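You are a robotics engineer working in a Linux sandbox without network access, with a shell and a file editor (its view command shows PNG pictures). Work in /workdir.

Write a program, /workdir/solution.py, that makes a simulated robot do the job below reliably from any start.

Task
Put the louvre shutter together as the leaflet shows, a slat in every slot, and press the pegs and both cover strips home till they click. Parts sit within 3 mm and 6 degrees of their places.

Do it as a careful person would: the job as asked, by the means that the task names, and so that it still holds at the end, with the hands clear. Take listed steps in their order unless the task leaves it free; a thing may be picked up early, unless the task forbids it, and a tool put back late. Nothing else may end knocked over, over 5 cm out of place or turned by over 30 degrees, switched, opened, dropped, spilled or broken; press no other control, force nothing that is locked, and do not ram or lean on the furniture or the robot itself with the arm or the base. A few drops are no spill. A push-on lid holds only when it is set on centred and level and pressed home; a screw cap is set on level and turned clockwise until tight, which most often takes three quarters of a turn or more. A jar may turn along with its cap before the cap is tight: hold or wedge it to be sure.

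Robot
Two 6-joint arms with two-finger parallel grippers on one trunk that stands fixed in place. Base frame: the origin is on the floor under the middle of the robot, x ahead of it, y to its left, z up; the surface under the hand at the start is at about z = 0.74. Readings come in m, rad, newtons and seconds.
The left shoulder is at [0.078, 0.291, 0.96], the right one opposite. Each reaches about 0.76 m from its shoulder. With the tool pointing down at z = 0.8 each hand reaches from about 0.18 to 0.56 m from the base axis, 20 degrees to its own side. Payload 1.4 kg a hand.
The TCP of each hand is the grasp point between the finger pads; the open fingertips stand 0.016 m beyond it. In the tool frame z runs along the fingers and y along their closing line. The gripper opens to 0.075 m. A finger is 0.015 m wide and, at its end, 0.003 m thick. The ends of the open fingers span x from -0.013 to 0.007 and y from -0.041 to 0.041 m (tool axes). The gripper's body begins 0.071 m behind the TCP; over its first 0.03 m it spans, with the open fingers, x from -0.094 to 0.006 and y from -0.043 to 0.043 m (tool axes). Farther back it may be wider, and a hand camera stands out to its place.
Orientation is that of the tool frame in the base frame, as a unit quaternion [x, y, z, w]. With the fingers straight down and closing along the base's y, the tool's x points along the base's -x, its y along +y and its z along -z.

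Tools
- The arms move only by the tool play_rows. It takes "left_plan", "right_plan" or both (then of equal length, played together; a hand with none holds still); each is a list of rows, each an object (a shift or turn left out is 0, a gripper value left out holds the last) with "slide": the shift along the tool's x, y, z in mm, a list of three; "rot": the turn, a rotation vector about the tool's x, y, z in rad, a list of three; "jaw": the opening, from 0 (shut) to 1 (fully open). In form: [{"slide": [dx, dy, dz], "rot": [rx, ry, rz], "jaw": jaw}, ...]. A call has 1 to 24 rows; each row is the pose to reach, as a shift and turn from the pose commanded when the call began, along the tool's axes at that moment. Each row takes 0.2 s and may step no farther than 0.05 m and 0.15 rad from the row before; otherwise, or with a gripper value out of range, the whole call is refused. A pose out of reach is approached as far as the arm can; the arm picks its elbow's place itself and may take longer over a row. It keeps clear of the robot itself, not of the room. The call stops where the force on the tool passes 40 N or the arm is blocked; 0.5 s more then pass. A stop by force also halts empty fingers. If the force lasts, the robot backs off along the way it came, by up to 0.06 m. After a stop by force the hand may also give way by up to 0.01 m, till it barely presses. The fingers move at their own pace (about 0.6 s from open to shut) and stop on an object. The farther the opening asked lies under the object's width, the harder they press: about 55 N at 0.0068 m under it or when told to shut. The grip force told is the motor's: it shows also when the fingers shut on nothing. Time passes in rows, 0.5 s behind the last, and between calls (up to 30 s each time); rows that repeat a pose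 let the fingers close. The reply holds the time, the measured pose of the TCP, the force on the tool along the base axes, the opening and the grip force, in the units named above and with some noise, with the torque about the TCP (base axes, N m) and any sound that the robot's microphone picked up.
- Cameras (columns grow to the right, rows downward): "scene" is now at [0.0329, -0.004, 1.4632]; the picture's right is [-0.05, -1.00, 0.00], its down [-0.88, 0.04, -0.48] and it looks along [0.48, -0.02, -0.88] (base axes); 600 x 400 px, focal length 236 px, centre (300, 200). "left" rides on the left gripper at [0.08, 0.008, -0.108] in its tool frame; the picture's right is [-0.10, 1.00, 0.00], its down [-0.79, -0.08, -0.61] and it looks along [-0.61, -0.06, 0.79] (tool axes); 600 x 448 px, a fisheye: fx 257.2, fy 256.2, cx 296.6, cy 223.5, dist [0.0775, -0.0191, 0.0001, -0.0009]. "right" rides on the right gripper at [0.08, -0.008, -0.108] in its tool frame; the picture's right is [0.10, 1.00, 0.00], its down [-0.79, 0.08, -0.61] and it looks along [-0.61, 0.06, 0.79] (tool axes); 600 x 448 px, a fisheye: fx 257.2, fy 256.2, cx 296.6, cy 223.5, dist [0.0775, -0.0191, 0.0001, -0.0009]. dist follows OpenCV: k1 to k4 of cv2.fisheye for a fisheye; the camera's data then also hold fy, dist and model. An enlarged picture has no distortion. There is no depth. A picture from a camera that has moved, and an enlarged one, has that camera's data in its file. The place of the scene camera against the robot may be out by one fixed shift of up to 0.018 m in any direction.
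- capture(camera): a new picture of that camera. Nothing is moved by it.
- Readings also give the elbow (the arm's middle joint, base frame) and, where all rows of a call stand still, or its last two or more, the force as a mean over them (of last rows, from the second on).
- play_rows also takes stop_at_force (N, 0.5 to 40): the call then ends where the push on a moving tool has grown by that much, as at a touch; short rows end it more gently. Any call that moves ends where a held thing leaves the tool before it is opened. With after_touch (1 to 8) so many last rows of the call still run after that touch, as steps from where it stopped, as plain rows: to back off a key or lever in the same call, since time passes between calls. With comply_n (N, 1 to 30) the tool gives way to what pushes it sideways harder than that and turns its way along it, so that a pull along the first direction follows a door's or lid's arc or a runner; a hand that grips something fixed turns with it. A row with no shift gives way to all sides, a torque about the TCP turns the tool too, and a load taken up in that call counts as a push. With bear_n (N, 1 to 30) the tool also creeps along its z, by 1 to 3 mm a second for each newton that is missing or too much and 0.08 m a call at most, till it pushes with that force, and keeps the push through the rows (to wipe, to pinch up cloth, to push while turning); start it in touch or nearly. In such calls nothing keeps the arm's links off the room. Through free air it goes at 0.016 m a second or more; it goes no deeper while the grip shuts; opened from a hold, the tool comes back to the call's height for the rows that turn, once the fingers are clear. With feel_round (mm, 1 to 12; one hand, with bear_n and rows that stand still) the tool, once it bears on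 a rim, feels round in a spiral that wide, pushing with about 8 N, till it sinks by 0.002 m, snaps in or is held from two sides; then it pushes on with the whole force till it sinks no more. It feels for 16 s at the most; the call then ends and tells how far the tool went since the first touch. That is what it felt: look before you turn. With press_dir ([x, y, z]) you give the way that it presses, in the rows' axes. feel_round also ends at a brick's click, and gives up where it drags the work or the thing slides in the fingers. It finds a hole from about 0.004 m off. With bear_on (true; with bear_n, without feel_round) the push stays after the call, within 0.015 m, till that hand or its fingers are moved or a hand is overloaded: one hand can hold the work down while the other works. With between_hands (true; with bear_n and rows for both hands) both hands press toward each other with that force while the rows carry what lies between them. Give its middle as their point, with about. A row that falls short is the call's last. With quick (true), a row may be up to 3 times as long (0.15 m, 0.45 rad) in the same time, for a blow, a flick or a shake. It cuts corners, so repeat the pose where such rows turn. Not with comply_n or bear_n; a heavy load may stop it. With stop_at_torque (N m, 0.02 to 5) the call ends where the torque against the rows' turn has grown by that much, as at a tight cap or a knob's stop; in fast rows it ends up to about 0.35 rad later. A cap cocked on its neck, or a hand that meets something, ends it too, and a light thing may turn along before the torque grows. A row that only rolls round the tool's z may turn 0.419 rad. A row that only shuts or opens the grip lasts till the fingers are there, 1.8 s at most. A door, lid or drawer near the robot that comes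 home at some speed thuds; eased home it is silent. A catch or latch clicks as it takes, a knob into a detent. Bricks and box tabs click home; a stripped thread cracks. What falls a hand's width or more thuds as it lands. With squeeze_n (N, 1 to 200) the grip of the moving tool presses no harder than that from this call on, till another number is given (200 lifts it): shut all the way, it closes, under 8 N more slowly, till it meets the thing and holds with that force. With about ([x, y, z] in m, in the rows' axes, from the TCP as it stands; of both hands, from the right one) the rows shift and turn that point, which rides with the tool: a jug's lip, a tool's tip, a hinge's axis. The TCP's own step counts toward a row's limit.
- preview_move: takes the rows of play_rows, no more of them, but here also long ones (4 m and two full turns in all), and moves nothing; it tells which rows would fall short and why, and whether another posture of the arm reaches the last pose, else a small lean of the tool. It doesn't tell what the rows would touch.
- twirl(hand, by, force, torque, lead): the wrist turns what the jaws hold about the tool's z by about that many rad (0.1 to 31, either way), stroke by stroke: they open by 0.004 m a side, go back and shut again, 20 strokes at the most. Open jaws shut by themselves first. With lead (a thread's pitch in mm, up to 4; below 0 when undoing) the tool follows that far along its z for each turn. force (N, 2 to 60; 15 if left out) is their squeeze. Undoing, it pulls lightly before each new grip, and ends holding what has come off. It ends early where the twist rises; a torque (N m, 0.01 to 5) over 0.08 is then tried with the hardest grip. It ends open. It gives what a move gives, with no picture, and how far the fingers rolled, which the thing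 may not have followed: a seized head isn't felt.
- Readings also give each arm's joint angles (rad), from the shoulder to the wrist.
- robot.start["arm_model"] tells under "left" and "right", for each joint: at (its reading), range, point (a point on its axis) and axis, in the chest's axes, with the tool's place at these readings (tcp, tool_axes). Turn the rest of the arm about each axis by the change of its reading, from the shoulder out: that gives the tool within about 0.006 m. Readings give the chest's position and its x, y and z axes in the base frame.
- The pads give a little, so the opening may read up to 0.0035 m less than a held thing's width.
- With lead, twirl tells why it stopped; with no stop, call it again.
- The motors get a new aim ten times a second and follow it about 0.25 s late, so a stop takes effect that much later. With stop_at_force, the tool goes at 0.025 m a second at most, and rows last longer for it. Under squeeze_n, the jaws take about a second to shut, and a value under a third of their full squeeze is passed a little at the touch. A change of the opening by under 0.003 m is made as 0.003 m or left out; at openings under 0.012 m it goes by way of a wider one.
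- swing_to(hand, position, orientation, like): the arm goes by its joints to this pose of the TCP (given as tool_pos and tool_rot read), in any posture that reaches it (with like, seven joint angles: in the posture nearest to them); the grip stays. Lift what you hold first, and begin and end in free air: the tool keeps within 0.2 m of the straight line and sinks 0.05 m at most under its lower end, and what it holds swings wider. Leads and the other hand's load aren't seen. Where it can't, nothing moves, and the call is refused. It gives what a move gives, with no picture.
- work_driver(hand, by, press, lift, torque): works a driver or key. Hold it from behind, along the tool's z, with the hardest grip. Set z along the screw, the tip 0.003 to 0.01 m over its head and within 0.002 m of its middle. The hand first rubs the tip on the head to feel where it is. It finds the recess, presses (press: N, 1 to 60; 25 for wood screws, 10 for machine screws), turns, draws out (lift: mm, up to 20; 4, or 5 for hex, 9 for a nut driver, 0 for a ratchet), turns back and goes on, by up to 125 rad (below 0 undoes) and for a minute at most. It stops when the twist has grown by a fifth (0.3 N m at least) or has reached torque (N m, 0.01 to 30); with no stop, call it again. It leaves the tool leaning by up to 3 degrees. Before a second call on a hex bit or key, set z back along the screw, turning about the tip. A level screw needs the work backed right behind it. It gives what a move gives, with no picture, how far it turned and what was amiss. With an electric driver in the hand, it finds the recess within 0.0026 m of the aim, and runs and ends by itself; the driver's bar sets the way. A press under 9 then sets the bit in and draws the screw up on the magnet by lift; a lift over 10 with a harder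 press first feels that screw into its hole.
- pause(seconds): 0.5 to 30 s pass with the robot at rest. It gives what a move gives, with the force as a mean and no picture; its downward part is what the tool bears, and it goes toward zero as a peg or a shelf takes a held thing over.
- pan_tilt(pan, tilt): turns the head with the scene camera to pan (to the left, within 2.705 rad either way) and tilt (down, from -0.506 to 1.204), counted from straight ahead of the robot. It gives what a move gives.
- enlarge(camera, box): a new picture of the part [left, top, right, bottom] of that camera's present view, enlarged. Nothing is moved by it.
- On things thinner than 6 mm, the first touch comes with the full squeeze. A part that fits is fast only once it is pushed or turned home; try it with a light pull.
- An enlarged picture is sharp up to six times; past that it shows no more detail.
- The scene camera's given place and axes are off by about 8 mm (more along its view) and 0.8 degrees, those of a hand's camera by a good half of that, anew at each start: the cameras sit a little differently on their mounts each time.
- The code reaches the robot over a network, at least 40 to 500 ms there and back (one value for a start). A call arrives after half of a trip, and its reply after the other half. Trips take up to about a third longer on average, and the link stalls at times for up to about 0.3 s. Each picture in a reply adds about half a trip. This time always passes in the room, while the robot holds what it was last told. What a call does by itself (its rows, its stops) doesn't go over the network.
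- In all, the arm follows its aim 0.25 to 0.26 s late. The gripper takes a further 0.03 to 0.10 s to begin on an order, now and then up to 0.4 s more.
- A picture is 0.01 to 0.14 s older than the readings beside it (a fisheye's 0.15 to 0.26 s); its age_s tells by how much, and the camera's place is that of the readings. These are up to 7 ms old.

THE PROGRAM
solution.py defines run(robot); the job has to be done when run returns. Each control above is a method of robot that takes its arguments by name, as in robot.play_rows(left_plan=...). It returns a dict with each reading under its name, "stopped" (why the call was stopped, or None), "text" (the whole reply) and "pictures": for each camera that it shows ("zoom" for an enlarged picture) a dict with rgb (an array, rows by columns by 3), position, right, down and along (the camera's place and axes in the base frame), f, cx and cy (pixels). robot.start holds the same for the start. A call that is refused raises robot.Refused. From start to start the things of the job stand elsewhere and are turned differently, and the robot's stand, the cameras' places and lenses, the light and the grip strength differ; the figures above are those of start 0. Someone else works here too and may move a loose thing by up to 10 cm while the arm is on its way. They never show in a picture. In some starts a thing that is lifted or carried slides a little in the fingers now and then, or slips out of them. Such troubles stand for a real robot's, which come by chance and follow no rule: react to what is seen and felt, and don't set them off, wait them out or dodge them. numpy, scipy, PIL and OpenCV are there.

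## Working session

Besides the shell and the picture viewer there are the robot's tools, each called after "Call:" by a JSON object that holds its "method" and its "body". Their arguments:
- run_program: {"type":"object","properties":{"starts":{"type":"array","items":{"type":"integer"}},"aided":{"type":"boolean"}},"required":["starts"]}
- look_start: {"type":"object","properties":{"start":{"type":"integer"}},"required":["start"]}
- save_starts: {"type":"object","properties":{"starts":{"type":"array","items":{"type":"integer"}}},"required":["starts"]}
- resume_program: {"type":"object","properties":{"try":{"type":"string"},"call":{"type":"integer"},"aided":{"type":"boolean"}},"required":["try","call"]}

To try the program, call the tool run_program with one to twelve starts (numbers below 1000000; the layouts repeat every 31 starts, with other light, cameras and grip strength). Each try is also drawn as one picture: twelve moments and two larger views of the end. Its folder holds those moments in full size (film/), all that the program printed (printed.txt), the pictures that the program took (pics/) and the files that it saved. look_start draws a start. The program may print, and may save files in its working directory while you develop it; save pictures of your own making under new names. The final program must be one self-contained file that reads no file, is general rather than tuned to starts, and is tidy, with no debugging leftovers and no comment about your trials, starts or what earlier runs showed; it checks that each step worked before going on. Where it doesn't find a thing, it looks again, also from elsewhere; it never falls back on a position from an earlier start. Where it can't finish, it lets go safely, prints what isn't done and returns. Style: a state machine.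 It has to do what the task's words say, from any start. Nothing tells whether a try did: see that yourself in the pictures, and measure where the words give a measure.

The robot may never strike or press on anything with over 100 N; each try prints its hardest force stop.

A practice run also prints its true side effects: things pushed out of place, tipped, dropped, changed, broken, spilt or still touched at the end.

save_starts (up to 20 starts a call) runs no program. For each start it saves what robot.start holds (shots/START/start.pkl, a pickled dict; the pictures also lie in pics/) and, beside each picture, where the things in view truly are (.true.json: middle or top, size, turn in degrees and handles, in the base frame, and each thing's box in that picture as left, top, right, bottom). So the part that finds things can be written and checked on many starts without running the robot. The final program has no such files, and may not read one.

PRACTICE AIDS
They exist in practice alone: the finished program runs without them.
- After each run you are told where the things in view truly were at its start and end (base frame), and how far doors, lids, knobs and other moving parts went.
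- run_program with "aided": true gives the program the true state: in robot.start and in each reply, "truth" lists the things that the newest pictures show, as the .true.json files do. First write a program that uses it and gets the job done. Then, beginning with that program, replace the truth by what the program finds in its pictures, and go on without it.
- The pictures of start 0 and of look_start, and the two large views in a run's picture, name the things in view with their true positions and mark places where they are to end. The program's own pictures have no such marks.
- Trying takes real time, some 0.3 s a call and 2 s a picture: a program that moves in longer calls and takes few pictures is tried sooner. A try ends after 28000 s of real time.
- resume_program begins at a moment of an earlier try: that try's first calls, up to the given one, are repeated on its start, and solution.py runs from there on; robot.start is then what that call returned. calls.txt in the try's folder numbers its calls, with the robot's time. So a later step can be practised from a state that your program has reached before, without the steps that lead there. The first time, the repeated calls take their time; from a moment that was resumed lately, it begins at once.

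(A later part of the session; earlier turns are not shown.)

```bash
cd /workdir; cat src/d_search.py src/e_hand.py
```

```text
# ---------------------------------------------------------------- finding things on the bench

CELL = 2 * MM
GRID_ORIGIN, GRID_SIZE = np.array([0.1, -0.7]), (420, 650)
GRID = GRID_ORIGIN + CELL * np.dstack(np.meshgrid(*map(np.arange, GRID_SIZE)))


def top_view(views, z):
    """The pictures laid on the level plane at height z; columns run along x and rows along y."""
    points = np.dstack([GRID, np.full(GRID.shape[:2], z)])
    image, best = np.zeros(points.shape, np.float32), np.zeros(GRID.shape[:2])
    for view in views:
        pixels = view.project(points)
        merit = np.minimum(pixels, view.size - 1 - pixels).min(-1) * view.focal[0] ** 2
        image[merit > best] = sample(view.rgb, pixels)[merit > best]
        best = np.maximum(best, merit)
    return image / np.float32(views[0].level)


def cells(points):
    """Rows and columns of the grid under points."""
    index = np.clip(np.nan_to_num((points[..., :2] - GRID_ORIGIN) / CELL + 0.5), 0, np.array(GRID_SIZE) - 1).astype(int)
    return index[..., 1], index[..., 0]


def outline(points):
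    """The convex outline of points, as a polygon on the grid."""
    return cv2.convexHull(np.int32(np.round((points[:, :2] - GRID_ORIGIN) / CELL)))


def disc(radius):
    size = 2 * round(radius / CELL) + 1
    return cv2.getStructuringElement(cv2.MORPH_ELLIPSE, (size, size))


def woodiness(image):
    """Above 0 for wood, below 0 for the green that covers most of a top view's middle."""
    tint = (image[..., 0] - image[..., 1]) / (image[..., 0] + image[..., 1] + 20)
    middle = (np.abs(GRID - (0.5, -0.12)) < (0.13, 0.25)).all(-1)
    return tint - np.percentile(tint[middle], 30) - 0.055


def find_bars(image, colour, length, width, count, row=(0,)):
    """The best places (merit, x, y, yaw) in a top view for a wooden rectangle, or for a row of them side by side."""
    side = int(np.hypot(*GRID_SIZE))
    value, wood = image @ np.float32(colour), np.clip(woodiness(image) * 30, -1, 1)
    layers = np.dstack([cv2.Sobel(value, -1, 1, 0) / 80, cv2.Sobel(value, -1, 0, 1) / 80, wood])
    long, wide = round(length / CELL), max(1, round(width / CELL))
    found = []
    for yaw in np.linspace(0, np.pi, round(0.6 * long) + 10, endpoint=False):
        back = np.c_[rot((0, 0, yaw))[:2, :2], np.zeros(2)]
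        back[:, 2] = np.array(GRID_SIZE) / 2 - back[:, :2] @ (side / 2, side / 2)
        turned = cv2.warpAffine(cv2.transform(layers, rot((0, 0, -yaw))), back, (side, side),
                                flags=cv2.INTER_LINEAR | cv2.WARP_INVERSE_MAP)
        along, across, wood = cv2.split(np.clip(turned, -1, 1))
        along, across = cv2.blur(along, (1, wide)), cv2.blur(across, (long, 1))
        merit = 3 * cv2.blur(wood, (long, wide)) - 3
        for sign in (1, -1):
            merit += np.roll(cv2.dilate(sign * across, np.ones((3, 1))), sign * wide // 2, 0)
            merit += 0.7 * np.roll(cv2.dilate(sign * along, np.ones((1, 5))), sign * long // 2, 1)
        merit = cv2.GaussianBlur(sum(np.roll(merit, -round(y / CELL), 0) for y in row) / len(row) / 3.4, (0, 0), 0.8)
        for v, u in np.argwhere((merit > 0.4) & (merit >= cv2.dilate(merit, np.ones((9, 9))))):
            found.append((merit[v, u], *(GRID_ORIGIN + CELL * (back @ (u, v, 1))), yaw))
    found, best = np.array(sorted(found, reverse=True)).reshape(-1, 4), []
    while len(found) and len(best) < count:
        best.append(found[0])
        local = (found[:, 1:3] - found[0, 1:3]) @ rot((0, 0, found[0, 3]))[:2, :2]
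        found = found[(np.abs(local[:, 0]) > length / 2) | (np.abs(local[:, 1]) > max(0.8 * width, 18 * MM))]
    return best


class Bench:
    """A map of the bench without the kit: its free top, and what stands on it or beside it."""
    WALL_GAP = 25 * MM

    def __init__(self, views, known):
        image = cv2.GaussianBlur(top_view(views, TABLE), (0, 0), 0.8)
        green = np.uint8((woodiness(image) < 0) & (image[..., 1] > 1.15 * image[..., 2]))
        green = cv2.morphologyEx(cv2.morphologyEx(green, cv2.MORPH_CLOSE, disc(4 * MM)), cv2.MORPH_OPEN, disc(4 * MM))
        x, y = GRID[..., 0], GRID[..., 1]
        rows = np.abs(y[:, 0] + 0.05) < 0.3
        self.front = np.percentile(np.where(green, x, 9).min(1)[rows], 30)
        columns = (x[0] > self.front + 0.02) & (x[0] < 0.9)
        self.left_edge = np.percentile(np.where(green, y, -9).max(0)[columns], 75)
        eye, hidden = views[0].camera.world()[:3, 3], np.zeros_like(green)
        for points in known:
            cv2.fillConvexPoly(hidden, outline(eye + (points - eye) * ((TABLE - eye[2]) / (points - eye)[:, 2:])), 1)
        on_top = (x > self.front) & (y < self.left_edge)
        other = np.uint8(on_top & ((green | cv2.dilate(hidden, disc(6 * MM))) == 0))
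        other = cv2.morphologyEx(other, cv2.MORPH_OPEN, disc(6 * MM))
        tall = cv2.dilate(cv2.morphologyEx(other, cv2.MORPH_OPEN, disc(0.05)), disc(0.03)) & other
        tall = (tall > 0) & (x > 0.55) | (y > self.left_edge + self.WALL_GAP)
        self.to_low, self.to_tall, self.room = (CELL * cv2.distanceTransform(np.uint8(~taken), cv2.DIST_L2, 5)
                                                for taken in (other > 0, tall, (other > 0) | ~on_top))


# ---------------------------------------------------------------- the hands

def tool_down(yaw, position, pitch=0.0):
    """Fingers down, the camera toward the robot at yaw 0; a pitch above 0 lifts the camera."""
    return flat(*position, yaw) @ DOWN @ turn(y=pitch)


class Hand:
    """An arm with its gripper and camera; it takes true poses and works against its joints' friction."""
    FINGERS, PALM, LINKS = {s: finger_shape(s) for s in (-1, 1)}, palm_shape(), link_shapes()
    FRICTION = np.array([2.0, 4.0, 1.5, 1.5, 2.5, 2.5]) * MM
    MOST_YIELD, ARMS_APART = 0.185, 38 * MM

    def __init__(self, cell, name):
        self.cell, self.name, self.side = cell, name, SIDE[name]
        start = cell.robot.start
        self.aim = self.joints_of(start)
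        self.arm = ArmModel(cell.belief, self.side, self.aim.copy())
        self.mount = inv(forward(self.side, self.aim)) @ camera_pose(start['pictures'][name])
        self.camera = Body(cell.belief, self.mount, np.array([5, 5, 5, 8, 8, 8]) * MM, self.arm)
        self.view = View(start['pictures'][name], self.camera)
        self.lag, self.calibrated, self.adrift = np.zeros(6), False, False
        self.held = self.way_out = None
        self.rest = inverse(self.side, tool_down(0, (0.19, 0.3 * self.side, 1.0), -0.15))
        self.rest[0] = 0.0 if name == 'left' else -1.0
        self.read(start)

    def joints_of(self, reply):
        """The joint readings, refined by the finer reading of the tool's place."""
        q = np.delete(reply[self.name + '_joint angles'], 2)
        links = chain(self.side, q)
        J = joint_twists(self.side, links, links[-1][:3, 3])[:3]
        return q + J.T @ np.linalg.solve(J @ J.T + 0.01 * np.eye(3), reply[self.name + '_tool_pos'] - links[-1][:3, 3])

    def read(self, reply):
        self.arm.read(self.joints_of(reply))
        self.width, self.force = reply[self.name + '_grip_width'], np.array(reply[self.name + '_force'])

    def tool(self):
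        return self.arm.world()

    def solids(self):
        """Shapes and poses of everything on this arm that can hide something."""
        T = self.tool()
        return ([(shape, T @ shift(y=s * self.width / 2)) for s, shape in self.FINGERS.items()]
                + [(self.PALM, T)] + [(shape, self.arm.links[i]) for i, shape in self.LINKS.items()])

    def spheres(self, T, q, opening):
        """Centres (N, spheres, 3) and radii of spheres round the hand and the arm, for N poses."""
        local = SPHERES[:, :3] + np.multiply.outer(np.broadcast_to(opening, len(T)), np.outer(SPHERES[:, 4], EY) / 2)
        hand = local @ T[:, :3, :3].transpose(0, 2, 1) + T[:, None, :3, 3]
        q = q + self.arm.bias(self.arm.load)
        out = np.stack([np.cos(q[:, 0]), -self.side * np.sin(q[:, 0]), 0 * q[:, 0]], -1)
        upper, fore = (out * np.sin(a)[:, None] + EZ * np.cos(a)[:, None]
                       for a in (q[:, 1], q[:, 1] + q[:, 2] - FOREARM_BEND))
        elbow = arm_base(self.side) + 0.02 * out + UPPER_ARM * upper
        arm = np.stack([elbow - 0.09 * upper] + [elbow + FOREARM * fore * k / 3 for k in range(4)], 1)
        return np.concatenate([hand, apply(self.arm.seat(), arm)], 1), np.r_[SPHERES[:, 3], [0.062] * 5]

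    def bulk(self, T=None):
        """Centres and radii of spheres that the other arm has to keep out of, now or at another pose."""
        T = self.tool() if T is None else T
        centres, radii = self.spheres(T[None], self.arm.rough_joints(T[None]), self.width)
        load = apply(T @ self.held.T, self.held.shape.hull()) if self.held else np.zeros((0, 3))
        return np.vstack([centres[0], load]), np.r_[radii + self.ARMS_APART, [15 * MM] * len(load)]

    def would_see(self, T, points):
        """The share of some points that the camera has in view, above the gripper, at tool poses (..., 4, 4)."""
        cameras = T @ self.mount
        pixels = self.view.lens((points - cameras[..., None, :3, 3]) @ cameras[..., :3, :3])
        return (self.view.shows(pixels, 30) & (pixels[..., 1] < 0.68 * self.view.size[1])).mean(-1)

    def play(self, aims, jaw=None, step=35 * MM, hold=1, **options):
        """Runs the motors' aim through joint angles; tells whether it got through unstopped."""
        path = []
        for a, b in zip([self.aim] + list(aims), aims):
            for count in itertools.count(1):
                part = [a + (b - a) * i / count for i in range(count + 1)]
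                poses = [forward(self.side, q) for q in part]
                moves = np.array([twist(A, B) for A, B in zip(poses, poses[1:])])
                if norm(moves[:, :3]).max() <= step and norm(moves[:, 3:]).max() <= min(0.14, 5 * step):
                    break
            path += part[1:]
        jaw_row = 2 * len(path) // 3
        path += path[-1:] * hold
        for first in range(0, len(path), 24):
            part, origin = path[first:first + 24], forward(self.side, self.aim)
            moves = [twist(origin, forward(self.side, q)) for q in part]
            rows = [{'slide': (d[:3] / MM).tolist(), 'rot': d[3:].tolist()} for d in moves]
            if jaw is not None and first <= jaw_row < first + 24:
                rows[jaw_row - first]['jaw'] = float(np.clip(jaw / OPENING, 0, 1))
            reply = self.cell.call('play_rows', **{self.name + '_plan': rows}, **options)
            short = re.search(r'out of reach\D*(\d+)', reply['text'])
            if reply['stopped'] or short:
                self.aim = self.arm.q.copy() if reply['stopped'] else ([self.aim] + part)[int(short[1]) - 1]
                self.adrift = True
                return False
            self.aim = part[-1]
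        return True

    def anchor(self):
        """In free air, finds again where the motors aim after a call that ended early."""
        if self.adrift:
            self.aim, self.adrift = self.aim_for(self.arm.q, self.arm.q), False

    def give(self, force):
        """How far the soft joints yield to a force on the tool."""
        return force @ joint_twists(self.side, self.arm.links, self.tool()[:3, 3])[:3] / STIFFNESS

    def aim_for(self, goal, last):
        weight = self.held.weight if self.held else 0.0
        return goal + self.lag + self.give(weight * EZ) + self.FRICTION * np.tanh((goal - last) / 0.0015)

    def go(self, goals, free=True, **how):
        """Goes through joint readings; in free air it learns how far the joints stay behind."""
        if not self.play([self.aim_for(goal, last) for goal, last in zip(goals, [self.arm.q] + goals)], **how):
            raise Setback(f'the {self.name} hand was stopped on its way')
        if free:
            self.lag = np.clip(self.lag + 0.5 * (goals[-1] - self.arm.q), -0.05, 0.05)

    def line(self, T, pace=10 * MM, **how):
        """Goes straight to a pose."""
        d = twist(self.tool(), T)
        count = int(np.ceil(max(norm(d[:3]) / pace, norm(d[3:]) / min(0.12, 10 * pace), 1)))
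        self.go([self.arm.joints_for(between(self.tool(), T, (i + 1) / count)) for i in range(count)], **how)

    def settle(self, T, within):
        """Corrects in free air till the tool is that near to a pose, or three times."""
        for _ in range(3):
            d = twist(self.tool(), T)
            if max(norm(d[:3]), 0.06 * norm(d[3:])) > within:
                self.line(T, 4 * MM)

    def push(self, T, force, pace=8 * MM):
        """Aims so far beyond a pose that the soft joints push with that force when held there."""
        give, goal = self.give(force), self.arm.joints_for(T)
        give *= self.MOST_YIELD / max(np.abs(give).max(), self.MOST_YIELD)
        return self.play([self.aim_for(goal, goal) + give], step=pace)

    def relax(self):
        """Takes the push off."""
        self.play([self.aim_for(self.arm.q, self.arm.q)], step=15 * MM)

    def grip(self, opening, squeeze=200):
        return self.play([self.aim], jaw=opening, hold=2, squeeze_n=squeeze)
```

```bash
cd /workdir; cat src/f_cell.py src/g_survey.py
```

```text
# ---------------------------------------------------------------- the robot and what it sees

class Part(Body):
    """A part of the kit or a stand; `seat` is its place in the shutter once it has been put there."""

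    def __init__(self, belief, name, shape, grasps=None):
        super().__init__(belief, np.eye(4), np.zeros(6), None, shape, name)
        self.grasps, self.found, self.seat, self.origin = grasps, False, None, None
        self.weight = 8 * shape.half.prod() * 5000

    def known(self):
        return self.found and (not isinstance(self.parent, Part) or self.parent.known())

    def place(self, parent, T, sigma):
        """Sets its pose in the room, and lets it ride on a parent from now on."""
        self.put(parent, T if parent is None else inv(parent.world()) @ T, sigma)


class Seat:
    """A place in the shutter: a pose on a host stile, the way in, and how far the part goes along it."""

    def __init__(self, name, host, local, way, depth, mouths=()):
        self.name, self.host, self.local, self.way, self.depth = name, host, local, np.array(way), depth * MM
        self.mouths, self.part, self.done = np.array(mouths), None, False

    def direction(self):
        return self.host.world()[:3, :3] @ self.way

    def outside(self, distance):
        """The shift, in the seat's own axes, of a part that still has that far to go."""
        return shift(*-distance * self.way @ self.local[:3, :3])


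class Kit:
    """The parts, the stands that they come in, and the seats in the order of the leaflet."""

    def __init__(self, belief):
        def parts(count, name, shape, grasps, *details):
            grasps = grasps(shape, *details)
            return [Part(belief, name, shape, grasps) for _ in range(count)]

        places = (0, -30, 30, -60, 60, -90, 90, -120, 120)
        self.stiles = [parts(1, 'stile', stile_shape(side), bar_grasps, places, False)[0] for side in (1, -1)]
        self.rails = parts(2, 'rail', rail_shape(), bar_grasps, (0, -20, 20, -40, 40), True)
        self.pegs = parts(4, 'peg', peg_shape(), peg_grasps)
        self.slats = parts(9, 'slat', slat_shape(), slat_grasps)
        self.strips = parts(2, 'strip', strip_shape(), strip_grasps)
        self.holder = Part(belief, 'peg holder', stand_shape((68, 20, 11), solid=True))
        self.rack = Part(belief, 'slat rack', stand_shape((52, 160, 12)))
        self.trestle = Part(belief, 'strip rack', stand_shape((56, 46, 8)))
        self.stock(self.holder, self.pegs, (32, 0, 0), 14.5, (0.4, 0.4, 0.3, 15, 15, 0))
        self.stock(self.rack, self.slats, (0, 33, 0), 16, (1.5, 0.5, 0.2, 20, 2, 8))
        self.stock(self.trestle, self.strips, (0, 57, 0), 13, (1.5, 1.5, 1, 2, 2, 10))
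        self.bars = self.stiles + self.rails
        self.parts = self.bars + self.pegs + self.slats + self.strips + [self.holder, self.rack, self.trestle]
        first, second = self.stiles
        across, slant = turn(z=np.pi / 2), turn(y=SLOT_SLANT)
        self.seats = [Seat('stile', first, np.eye(4), -EZ, 0)]
        ends = (RAIL_X, -RAIL_X)
        self.seats += [Seat('rail', first, shift(x, -STILE_Y) @ across, EY, 26, [(x, 0, 0)]) for x in ends]
        self.seats += [Seat('stile', first, shift(y=-2 * STILE_Y), EY, 26, [(x, -2 * STILE_Y, 0) for x in ends])]
        self.seats += [Seat('peg', stile, shift(x, side * (PEG_Y - STILE_Y), 4.5 * MM), -EZ, 32)
                       for x in ends for stile, side in ((first, 1), (second, -1))]
        self.seats += [Seat('slat', first, shift(x, -STILE_Y, 16 * MM) @ slant @ shift(z=-19.33 * MM) @ across,
                            -slant[:3, 2], 38) for x in SLOT_X]
        self.seats += [Seat('strip', stile, shift(0, side * (PIN_Y - STILE_Y), 21 * MM), -EZ, 10)
                       for stile, side in ((first, 1), (second, -1))]
        self.frame_seats = self.seats[:4]

    @staticmethod
    def stock(stand, parts, pitch, height, sigma):
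        """Sets parts in a row on their stand; the measures are in mm and mrad."""
        for k, part in enumerate(parts):
            place = np.array(pitch) * (k - (len(parts) - 1) / 2) + height * EZ
            part.put(stand, shift(*place * MM), np.array(sigma) * MM)
            part.found = True

    def carried_by(self, parent):
        return [part for part in self.parts if part.parent is parent]

    def planned(self, seat):
        """A seat's pose on the first stile, in a true frame."""
        return seat.local if seat.host is self.stiles[0] else self.seats[3].local @ seat.local

    def suiting(self, seat):
        if seat.name == 'stile':
            return [self.stiles[seat is not self.seats[0]]]
        return [part for part in self.parts if part.name == seat.name]

    def layout(self, *without):
        return {part: part.world() for part in self.parts if part.known() and part not in without}


class Cell:
    """The link to the robot, with the belief about its arms, its cameras and the parts."""

    def __init__(self, robot):
        self.robot, self.belief, self.clicks = robot, Belief(), 0
        self.left, self.right = self.hands = [Hand(self, name) for name in SIDE]
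        self.kit = Kit(self.belief)
        self.head = self.overview = None

    def other(self, hand):
        return self.left if hand is self.right else self.right

    def call(self, control, **arguments):
        reply = getattr(self.robot, control)(**arguments)
        self.clicks += reply['text'].count('click')
        for hand in self.hands:
            hand.read(reply)
        return reply

    def picture(self, camera, box=None):
        if box is None:
            return self.robot.capture(camera=camera)['pictures'][camera]
        return self.robot.enlarge(camera=camera, box=[int(v) for v in box])['pictures']['zoom']

    def hand_view(self, hand, points=None):
        """The whole picture of a hand's camera, or one enlarged round some points."""
        box = None
        if points is not None:
            pixels = hand.view.project(points)
            span = np.clip(np.ptp(pixels, axis=0).max(), 120, 320)
            low = np.clip((pixels.min(0) + pixels.max(0) - span) / 2, 0, hand.view.size - span)
            box = np.r_[low, low + span]
        picture = self.picture(hand.name, box)
        q = inverse(hand.side, camera_pose(picture) @ inv(hand.mount))
        if np.abs(q - hand.arm.q).max() < 0.02:
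            hand.arm.read(q)
        return View(picture, hand.camera)

    def scene_view(self, points=None):
        """The whole scene picture, or one enlarged round some points."""
        if points is None:
            picture = self.picture('scene')
            if self.head is None:
                mount = Body(self.belief, flat(*picture['position'], 0), np.array([0, 0, 12, 14, 14, 0]) * MM)
                self.head = Body(self.belief, inv(mount.T) @ camera_pose(picture), np.zeros(6), mount)
            self.overview = View(picture, self.head)
            return self.overview
        pixels, size = self.overview.project(points), self.overview.size
        span = size * np.clip((np.ptp(pixels, axis=0) / size).max(), 1 / 6, 1)
        low = np.clip((pixels.min(0) + pixels.max(0) - span) / 2, 0, size - span)
        return View(self.picture('scene', np.r_[low, low + span]), self.head)

    def fit(self, view, body):
        pale = ('stile', 'rail', 'strip')
        others = [(part.shape, T, -0.3 * MM, body.name in pale and part.name in pale + ('slat',))
                  for part, T in self.kit.layout(body).items()]
        for hand in self.hands:
            own = view.camera is hand.camera
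            others += [(shape, T, 0.7 * MM if own else 6 * MM, False) for shape, T in hand.solids()]
        return Fit(view, body, others).solve()

    def see(self, view, body, least=0.55):
        """Looks for a body near where it is believed to be; tells whether it is there, or None if it is hidden."""
        fit = self.fit(view, body)
        SEEN.append(f'{body.name}:{fit.score:.2f}/{fit.count}/{norm(fit.offset[:3]) * 1e3:.1f}')  #dbg
        if fit.score >= least:
            fit.accept()
        return fit.score >= least or (None if fit.count < 30 else False)

    def find_fingers(self, hand):
        """Finds how the hand's camera sits, from the outline of the open fingers."""
        jaws = Body(self.belief, np.eye(4), np.zeros(6), hand.arm, open_jaws_shape())
        fit = Fit(self.hand_view(hand, apply(hand.tool(), 1.15 * jaws.shape.edges[:, 0])), jaws, []).solve()
        if fit.score > 0.4:
            fit.accept()
        return fit.score > 0.4


# ---------------------------------------------------------------- the survey with the scene camera

BAR_Z = TABLE + 16 * MM
ROUGH = on_plane(4 * MM, 0.03)


class Survey:
    """Confirms the parts that are known and searches the bench for the others."""

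    def __init__(self, cell):
        self.cell, self.kit = cell, cell.kit
        overview = cell.scene_view()
        self.tiles = [cell.scene_view([(x, y, BAR_Z) for x in (0.2, 0.86) for y in span])
                      for span in ((-0.1, 0.52), (-0.64, -0.02))]
        self.views = self.tiles + [overview]
        self.confirm()
        self.find_stiles()
        self.find_rails()
        self.find_holder()
        self.find_row(self.kit.rack, (0, 1, 0))
        self.find_row(self.kit.trestle, LIGHT_ON_DARK)
        self.bench = Bench(self.views, [apply(T, block(part.shape.half)) for part, T in self.kit.layout().items()])

    def view_of(self, part):
        points = apply(part.world(), block(part.shape.half))
        return max(self.tiles, key=lambda view: view.shows(view.project(points)).mean())

    def close_view(self, part):
        return self.cell.scene_view(apply(part.world(), block(part.shape.half + 15 * MM)))

    def see(self, part, least=0.5):
        """Looks for a part, or for a stand by the parts in it."""
        if part.shape.pieces:
            return self.cell.see(self.view_of(part), part, least)
        parts = self.kit.carried_by(part)
        if parts and np.mean([self.cell.fit(self.view_of(p), p).score for p in parts[::3] + parts[-1:]]) < least - 0.05:
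            return False
        for p in parts:
            self.cell.see(self.view_of(p), p, least - 0.1)
        return True

    def confirm(self):
        for part in self.kit.carried_by(None):
            if part.found:
                part.doubt(on_plane(2 * MM, 0.01))
                part.found = self.see(part)

    def rectangles(self, z, colour, half, count, **more):
        """Poses of likely tops of things at height z that are not part of a bar that is known."""
        known = [(T, part.shape.half) for part, T in self.kit.layout().items() if part in self.kit.bars]
        found = find_bars(top_view(self.views, z), colour, 2 * half[0], 2 * half[1], count, **more)
        return [flat(x, y, z, yaw) for _, x, y, yaw in found
                if all(box_distance(np.array([x, y, BAR_Z]), *box) > 0 for box in known)]

    def best_of(self, part, poses, least):
        """Puts a part at the pose that fits the picture best."""
        fits = []
        for T in poses:
            part.place(None, T, ROUGH)
            fits.append((self.cell.fit(self.view_of(part), part).score, T))
            if fits[-1][0] > 0.85:
                break
        score, T = max(fits, key=lambda fit: fit[0], default=(0, part.world()))
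        part.place(None, T, ROUGH)
        part.found = score > least and self.see(part, least)
        return part.found

    def end_notch(self, view, T, side):
        """How much more the top is marked at the last slot's notch than at the other end."""
        patch = np.array([(x, -side * y, 16) for x in np.linspace(-3, 3, 5) for y in (12, 14, 16)]) * MM
        marks = []
        for x in (SLOT_X[-1], -SLOT_X[-1]):
            notch, face = (sample(view.rgb[..., 1], view.project(apply(T, patch + (x, side * y, 0)))[None])
                           for y in (0, 20 * MM))
            marks.append(np.abs(notch / np.median(face) - 1).mean())
        return marks[0] - marks[1]

    def find_stiles(self):
        """The two stiles are mirror images; they differ in the end at which the last slot comes out."""
        missing = [stile for stile in self.kit.stiles if not stile.found]
        for T in self.rectangles(BAR_Z + 16 * MM, LIGHT_ON_DARK, missing[0].shape.half, 5) if missing else ():
            probe, side = missing[0], 1 if missing[0] is self.kit.stiles[0] else -1
            fits = []
            for flip in (np.eye(4), HALF_TURN):
                probe.place(None, T @ shift(z=-16 * MM) @ flip, ROUGH)
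                fits.append((self.cell.fit(self.view_of(probe), probe).score, probe.world()))
            if self.best_of(probe, [max(fits, key=lambda fit: fit[0])[1]], 0.55):
                view = self.close_view(probe)
                self.cell.see(view, probe)
                if self.end_notch(view, probe.world(), side) < 0:
                    probe.found = False
                    if len(missing) == 1 or not self.best_of(missing[1], [probe.world() @ HALF_TURN], 0.55):
                        continue
                missing = [stile for stile in missing if not stile.found]
            if not missing:
                break

    def find_rails(self):
        missing = [rail for rail in self.kit.rails if not rail.found]
        poses = self.rectangles(BAR_Z + 16 * MM, LIGHT_ON_DARK, (0.06, 0.018), 14) if missing else []
        for rail in missing:
            if self.best_of(rail, [T @ shift(z=-16 * MM) for T in poses], 0.6):
                poses = [T for T in poses if norm((T - rail.world())[:2, 3]) > 30 * MM]

    def find_holder(self):
        """The holder is told from other blocks by the pegs that stand in it."""
        holder, pegs = self.kit.holder, self.kit.carried_by(self.kit.holder)
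        if holder.found:
            return
        poses = self.rectangles(TABLE + 22 * MM, holder.shape.colour, holder.shape.half, 12)
        for T, flip in itertools.product(poses, (np.eye(4), HALF_TURN)[:1 + (0 < len(pegs) < 4)]):
            holder.place(None, T @ shift(z=-11 * MM) @ flip, ROUGH)
            holder.found = True
            if self.cell.fit(self.view_of(holder), holder).score > 0.45:
                view = self.close_view(holder)
                if self.cell.see(view, holder) and self.standing(view, pegs):
                    return
            holder.found = False

    def standing(self, view, pegs):
        return not pegs or np.mean([self.cell.fit(view, peg).score for peg in pegs]) > 0.4

    def find_row(self, stand, colour):
        """Finds a rack by the parts that lie side by side in it."""
        parts = self.kit.carried_by(stand)
        if stand.found or not parts:
            return
        offsets, half = np.array([part.T[1, 3] for part in parts]), parts[0].shape.half
        top = parts[0].T[2, 3] + half[2]
        for side in (1, -1):
            for T in self.rectangles(TABLE + stand.shape.half[2] + top, colour, half, 3, row=side * offsets):
                stand.place(None, T @ shift(z=-top) @ turn(z=np.pi * (side < 0)), on_plane(2.5 * MM, 0.015))
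                stand.found = True
                stand.found = self.see(stand)
                if stand.found:
                    return
```

```bash
cd /workdir; cat src/h_plan.py
```

```text
# ---------------------------------------------------------------- planning

TRUNK = [(shift(0.03, 0, 0.818), np.array([0.14, 0.38, 0.048]))] + [
    (shift(0.06, 0.3 * side, 0.9), np.array([0.065, 0.065, 0.05])) for side in (-1, 1)]
LOW_THINGS = TABLE + 50 * MM
FRAME_BOX = shift(y=-STILE_Y - 15 * MM), np.array([160, 118, 16]) * MM
SHUT = 0.0


def lattice(xs, ys, yaws):
    return np.array([flat(x, y, BAR_Z, yaw) for x, y, yaw in itertools.product(xs, ys, yaws)])


def spread(poses, points):
    """Points (P, 3) placed by many poses (N, 4, 4)."""
    return points @ poses[:, :3, :3].transpose(0, 2, 1) + poses[:, None, :3, 3]


def raised(q, rise, fold=0.0):
    """Joint angles with the upper arm swung back, the elbow folded, and the tool's lean kept."""
    higher = q + rise * np.array([0, -1, fold, 1 - fold, 0, 0])
    return np.clip(higher, np.minimum(q, JOINT_MIN + 0.08), np.maximum(q, JOINT_MAX - 0.08))


class Move:
    """A hand takes a part with one of its grasps and brings it to a pose, which may be that of a seat."""

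    def __init__(self, cost, hand, part, grasp, turns, target, seat):
        self.cost, self.hand, self.part, self.target, self.seat = cost, hand, part, target, seat
        grasps = part.grasps
        self.taken, self.held, self.opening, self.roll = (a[grasp] for a in (grasps.taken, grasps.held,
                                                                             grasps.opening, grasps.roll))
        self.first_turn, self.last_turn = grasps.turns[list(turns)]


class Planner:
    """Rates poses by the room that the joints and the hand have there, and chooses moves by that.

    A layout maps parts to their poses.
    """

    def __init__(self, cell, bench):
        self.cell, self.kit, self.bench = cell, cell.kit, bench
        self.buffers = lattice(np.arange(bench.front + 0.02, 0.62, 0.025), np.arange(-0.5, 0.2, 0.025),
                               np.arange(24) * np.pi / 12)

    def gaps(self, points, layout, avoid=None):
        """How far points are from everything on and round the bench, and from some spheres."""
        at, z = cells(points), points[..., 2]
        gap = np.minimum(np.hypot(self.bench.to_low[at], np.maximum(z - LOW_THINGS, 0)), self.bench.to_tall[at])
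        gap = np.minimum(gap, z - TABLE)
        for T, half in TRUNK + [(T, part.shape.half) for part, T in layout.items()]:
            gap = np.minimum(gap, box_distance(points, T, half))
        if avoid is not None:
            gap = np.minimum(gap, (norm(points[..., None, :] - avoid[0]) - avoid[1]).min(-1))
        return gap

    def clearance(self, hand, T, q, opening, layout, touched=(), avoid=None):
        """The least gap round an arm at N poses; its fingers may be at the touched parts."""
        centres, radii = hand.spheres(T, q, opening)
        gap = self.gaps(centres, {part: U for part, U in layout.items() if part not in touched}, avoid) - radii
        body = radii > 2 * MM
        for part in set(touched) & set(layout):
            gap[:, body] = np.minimum(gap[:, body], box_distance(centres[:, body], layout[part], part.shape.half)
                                      - radii[body] + 4 * MM)
        return gap.min(-1)

    def route(self, hand, goal):
        """The lowest way through joint angles to a goal that keeps clear of everything."""
        start, layout, part = hand.arm.q, self.kit.layout(hand.held), hand.held
        avoid, best = self.cell.other(hand).bulk(), []
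        for rise, fold in ((0, 0), (0.15, 0), (0.3, 0.3), (0.5, 0.6), (0.7, 1.2)):
            stops = [raised(start, rise, fold), raised(goal, rise, fold), goal][0 if rise else 2:]
            q = np.vstack([np.linspace(a, b, 12) for a, b in zip([start] + stops, stops)])
            T = np.array([hand.arm.pose_at(angles) for angles in q])
            gap = self.clearance(hand, T, q, hand.width, layout, avoid=avoid)
            if part:
                gap = np.minimum(gap, self.gaps(spread(T @ part.T, part.shape.hull()), layout, avoid).min(-1))
            ends = np.minimum(norm(T[:, :3, 3] - T[0, :3, 3]) / 5 + min(gap[0], 0),
                              norm(T[:, :3, 3] - T[-1, :3, 3]) / 5 + min(gap[-1], 0))
            best.append(((gap - np.minimum(ends, 22 * MM)).min(), stops))
            if best[-1][0] >= 0:
                break
        print('route', np.round([b[0] for b in best], 3)) if best[-1][0] < 0 else None  #dbg
        return max(best, key=lambda route: route[0])[1]

    def rate(self, hand, T, away, least, layout=None, opening=SHUT, **more):
        """The cost of tool poses (..., 4, 4), each with a second pose that the tool also has to reach."""
        q = hand.arm.rough_joints(T)
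        room = np.minimum(leeway(q), leeway(hand.arm.rough_joints(away)) + 0.03)
        cost = np.where(room > least, 0.15 / np.maximum(room, least), np.inf)
        fine = np.isfinite(cost)
        if layout is not None and fine.any():
            gap = self.clearance(hand, T[fine], q[fine], np.broadcast_to(opening, fine.shape)[fine], layout, **more)
            cost[fine] += np.where(gap > 0, 3 * MM / (np.abs(gap) + 2 * MM), np.inf)
        return cost

    def taking(self, hand, part, T, layout=None):
        """Costs (..., turns, grasps) of taking a part at poses (..., 4, 4)."""
        grasps = part.grasps
        tools = T[..., None, None, :, :] @ grasps.turns[:, None] @ grasps.taken
        return grasps.cost + self.rate(hand, tools, shift(z=30 * MM) @ tools, 0.1, layout, grasps.opening,
                                       touched=[part])

    def placing(self, hand, part, T, seat=None, layout=None, held=None):
        """Costs (..., turns, grasps) of bringing a part to poses (..., 4, 4) on the bench or in a seat."""
        grasps, free = part.grasps, seat is None or not seat.depth
        held = grasps.held if held is None else held
        tools = T[..., None, None, :, :] @ grasps.turns[:, None] @ held
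        away = shift(z=30 * MM) @ T if free else T @ seat.outside(seat.depth + 10 * MM)
        away = away[..., None, None, :, :] @ grasps.turns[:, None] @ held
        touched = [] if part in self.kit.bars else [p for p in layout or () if p.seat]
        cost = self.rate(hand, tools, away, 0.11 if free else 0.13, layout, 2 * part.shape.half[1] + 12 * MM,
                         touched=touched)
        if seat in self.kit.frame_seats[1:3]:
            ready = seat.local @ seat.outside(seat.depth) @ grasps.turns[:, None] @ held
            cost += 1.5 * (1 - hand.would_see(ready, seat.mouths))
        return cost

    def transfer(self, part, layout, target, seat=None):
        """The best move of a part to a pose, if there is one."""
        rest, moves = {p: T for p, T in layout.items() if p is not part}, []
        if part in self.kit.bars and self.crowding(part, target, seat, rest):
            return None
        for hand in self.cell.hands:
            first = self.taking(hand, part, layout[part], layout)
            if np.isfinite(first).any():
                last = self.placing(hand, part, target, seat, rest)
                cost = first.min(0) + last.min(0)
                k = cost.argmin()
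                moves.append(Move(cost[k], hand, part, k, (first[:, k].argmin(), last[:, k].argmin()), target, seat))
        for move in moves if seat in self.kit.frame_seats[1:] else ():
            if np.isfinite(move.cost):
                bulks = [move.hand.bulk(target @ seat.outside(out) @ move.last_turn @ move.held)
                         for out in (0, seat.depth)]
                move.cost += min(self.bracing(self.cell.other(move.hand), seat, rest, bulks)[0], 4) - 1
        return cheapest(moves)

    def fingering(self, hand, T, spots, costs, layout, avoid=None, watched=None):
        """The cost and the pose of shut fingers on the best of some spots (N, 4, 4) of a part at pose T."""
        leans = np.array([0, -0.25, -0.5, 0.2])
        local = spots[:, None, None] @ [[turn(z=yaw) @ tip_grasp(0, 0, pitch) for pitch in leans]
                                        for yaw in np.arange(16) * np.pi / 8]
        cost = self.rate(hand, T @ local, shift(z=30 * MM) @ T @ local, 0.13, layout,
                         touched=[part for part in layout if part.seat], avoid=avoid)
        cost += costs[:, None, None] + 3 * leans ** 2
        if watched is not None:
            cost += 0.6 * (1 - hand.would_see(local, watched))
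        return cost.min(), local.reshape(-1, 4, 4)[cost.argmin()]

    def bracing(self, hand, seat, layout, bulks):
        """Where a hand can hold the first stile down while the other, with those bulks, fills a seat."""
        xs = np.array([-115, -85, -55, -25, 0, 25, 55, 85, 115]) * MM
        toward = np.sign(seat.local[0, 3])
        xs = xs[xs * toward > -60 * MM]
        avoid = np.vstack([bulk[0] for bulk in bulks]), np.concatenate([bulk[1] for bulk in bulks])
        return self.fingering(hand, layout[seat.host], np.array([shift(x, 5 * MM, 16 * MM) for x in xs]),
                              (6 if toward else 12) * np.abs(xs - 0.05 * toward), layout, avoid, seat.mouths)

    def crowding(self, part, target, seat, layout):
        """The loose bars that lie where a bar is to go, or in its way there."""
        poses = [target, target @ seat.outside(seat.depth + 8 * MM)] if seat else [target]
        points = spread(np.array(poses), part.shape.rim())
        return [p for p in self.kit.bars if p in layout and not p.seat
                and box_distance(points, layout[p], p.shape.half).min() < 8 * MM]

    def floor_room(self, points, layout):
        """How far flat things, given as points (N, P, 3), are from all else and from the bench's edge."""
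        gap = self.bench.room[cells(points)].min(-1)
        for part, T in layout.items():
            near = gap > 0
            gap[near] = np.minimum(gap[near], box_distance(points[near], T, part.shape.half).min(-1))
        return gap

    def set_aside(self, part, layout, site):
        """The best move of a bar to a free spot from which it can later be brought to its seat."""
        seat = next(seat for seat in self.kit.frame_seats if part in self.kit.suiting(seat) and not seat.part)
        rest = {p: T for p, T in layout.items() if p is not part}
        points = spread(self.buffers, part.shape.rim())
        room = np.minimum(self.floor_room(points, rest),
                          box_distance(points, site @ FRAME_BOX[0], FRAME_BOX[1]).min(-1))
        spots, room = self.buffers[room > 14 * MM], room[room > 14 * MM]
        if seat is self.kit.frame_seats[-1] and all(rail.seat for rail in self.kit.rails):
            on_rails = [site @ shift(0, y * MM, 32 * MM) for y in (-55, -80, -105)]
            spots, room = np.concatenate([spots, on_rails]), np.r_[room, [14 * MM] * 3]
        there = onward = np.inf
        for hand in self.cell.hands:
            first = self.taking(hand, part, layout[part], layout).min(0)
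            last = self.placing(hand, part, site @ seat.local, seat).min(0)
            there = np.minimum(there, self.spot_costs(hand, part, spots, part.grasps.held, first))
            onward = np.minimum(onward, self.spot_costs(hand, part, spots, part.grasps.taken, last + part.grasps.cost))
        cost, moves = there + np.minimum(onward, 12) + 0.015 / room, []
        for k in np.argsort(cost)[:8]:
            move = self.transfer(part, layout, spots[k]) if np.isfinite(cost[k]) else None
            if move:
                move.cost += min(onward[k], 12) + 0.015 / room[k]
                moves.append(move)
        return cheapest(moves)

    def spot_costs(self, hand, part, spots, tools, costs):
        """For many spots, the cost of the best of the few cheapest grasps, by reach alone."""
        few = np.argsort(costs + np.abs(part.grasps.roll))[:60]
        poses = spots[:, None, None] @ part.grasps.turns[:, None] @ tools[few]
        return (self.rate(hand, poses, shift(z=30 * MM) @ poses, 0.13) + costs[few]).min((1, 2))

    def delivery(self, layout, site, seat):
        target = site @ self.kit.planned(seat)
        return cheapest([self.transfer(part, layout, target, seat) for part in self.kit.suiting(seat)
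                         if part in layout and not part.seat])

    def next_move(self, layout, site, seat):
        """The move that fills a seat, or else one that clears the way for it or brings its bar nearer."""
        move = self.delivery(layout, site, seat)
        if seat not in self.kit.frame_seats or (move and move.cost < 6):
            return move
        loose = [part for part in self.kit.bars if part in layout and not part.seat]
        wanted = [part for part in loose if part in self.kit.suiting(seat)]
        crowd = self.crowding(self.kit.suiting(seat)[0], site @ seat.local, seat, layout)
        inside = [part for part in loose if part not in wanted and box_distance(
            apply(layout[part], part.shape.rim()), site @ FRAME_BOX[0], FRAME_BOX[1]).min() < 10 * MM]
        groups = [wanted] if move else [[p for p in crowd if [p] != wanted], wanted, inside, loose]
        for group, progress in zip(groups, (not move, False, True, False)):
            options = []
            for option in filter(None, (self.set_aside(part, layout, site) for part in group)):
                after = self.delivery({**layout, option.part: option.target}, site, seat)
                if (after and (not move or option.cost + 1 < move.cost)) or progress:
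                    options.append(option)
            if options:
                return cheapest(options)
        return move

    def rehearse(self, layout, site):
        """The cost of building the shutter at a site."""
        layout, cost, seats = dict(layout), 0.0, list(self.kit.seats)
        for _ in range(len(seats) + 6):
            move = seats and self.next_move(layout, site, seats[0])
            if not move:
                break
            layout[move.part], cost = move.target, cost + move.cost + 0.5
            if move.seat:
                move.seat.part, move.part.seat = move.part, seats.pop(0)
        for seat in self.kit.seats:
            if seat.part:
                seat.part.seat = seat.part = None
        return cost + (100 + 5 * len(seats) if seats else 0)

    def site_costs(self, sites, layout):
        """By reach alone, the cost of the outermost seats of each kind at many sites."""
        total = np.zeros(len(sites))
        for number in (16, 8, 18, 17, 4, 5, 6, 7, 0, 1, 2, 3):
            seat, fine = self.kit.seats[number], np.isfinite(total)
            part, cost = self.kit.suiting(seat)[0], np.full(fine.sum(), np.inf)
            for hand in self.cell.hands:
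                first = part.grasps.cost
                if part not in self.kit.bars:
                    first = np.min([self.taking(hand, p, layout[p]).min(0) for p in self.kit.suiting(seat)], 0)
                few = np.isfinite(first) & ((part.grasps.roll == 0) | (part not in self.kit.bars))
                if few.any():
                    last = self.placing(hand, part, sites[fine] @ self.kit.planned(seat), seat,
                                        held=part.grasps.held[few])
                    cost = np.minimum(cost, (last + first[few]).min((1, 2)))
            total[fine] += cost
        return total

    def choose_site(self):
        """The pose of the first stile at which the whole shutter is easiest to build."""
        layout = self.kit.layout()
        sites = lattice(np.arange(self.bench.front + 0.09, 0.6, 0.015), np.arange(-0.3, 0.2, 0.015),
                        np.arange(36) * np.pi / 18) @ shift(y=STILE_Y)
        area = np.array([(x, y, 0) for x in np.linspace(-155, 155, 12) for y in np.linspace(-200, 18, 9)]) * MM
        room = self.floor_room(spread(sites, area), {p: T for p, T in layout.items() if p not in self.kit.bars})
        sites, room = sites[room > 10 * MM], room[room > 10 * MM]
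        cost, tried = self.site_costs(sites, layout) + 0.03 / room, []
        while np.isfinite(cost).any() and (len(tried) < 5 or (len(tried) < 12 and min(tried)[0] > 100)):
            k = cost.argmin()
            tried.append((cost[k] + self.rehearse(layout, sites[k]), k))
            print('site', np.round((sites[k] @ shift(y=-STILE_Y))[:2, 3], 3), round(np.degrees(yaw_of(sites[k]))), round(room[k], 3), round(cost[k], 1), round(tried[-1][0], 1))  #dbg
            cost[norm((sites - sites[k]).reshape(-1, 16) * np.tile((0.1, 0.1, 0, 1), 4)) < 0.045] = np.inf
        if not tried:
            raise Setback('there is no room for the shutter')
        return sites[min(tried)[1]]


def cheapest(moves):
    return min((move for move in moves if move and np.isfinite(move.cost)), key=lambda move: move.cost, default=None)
```

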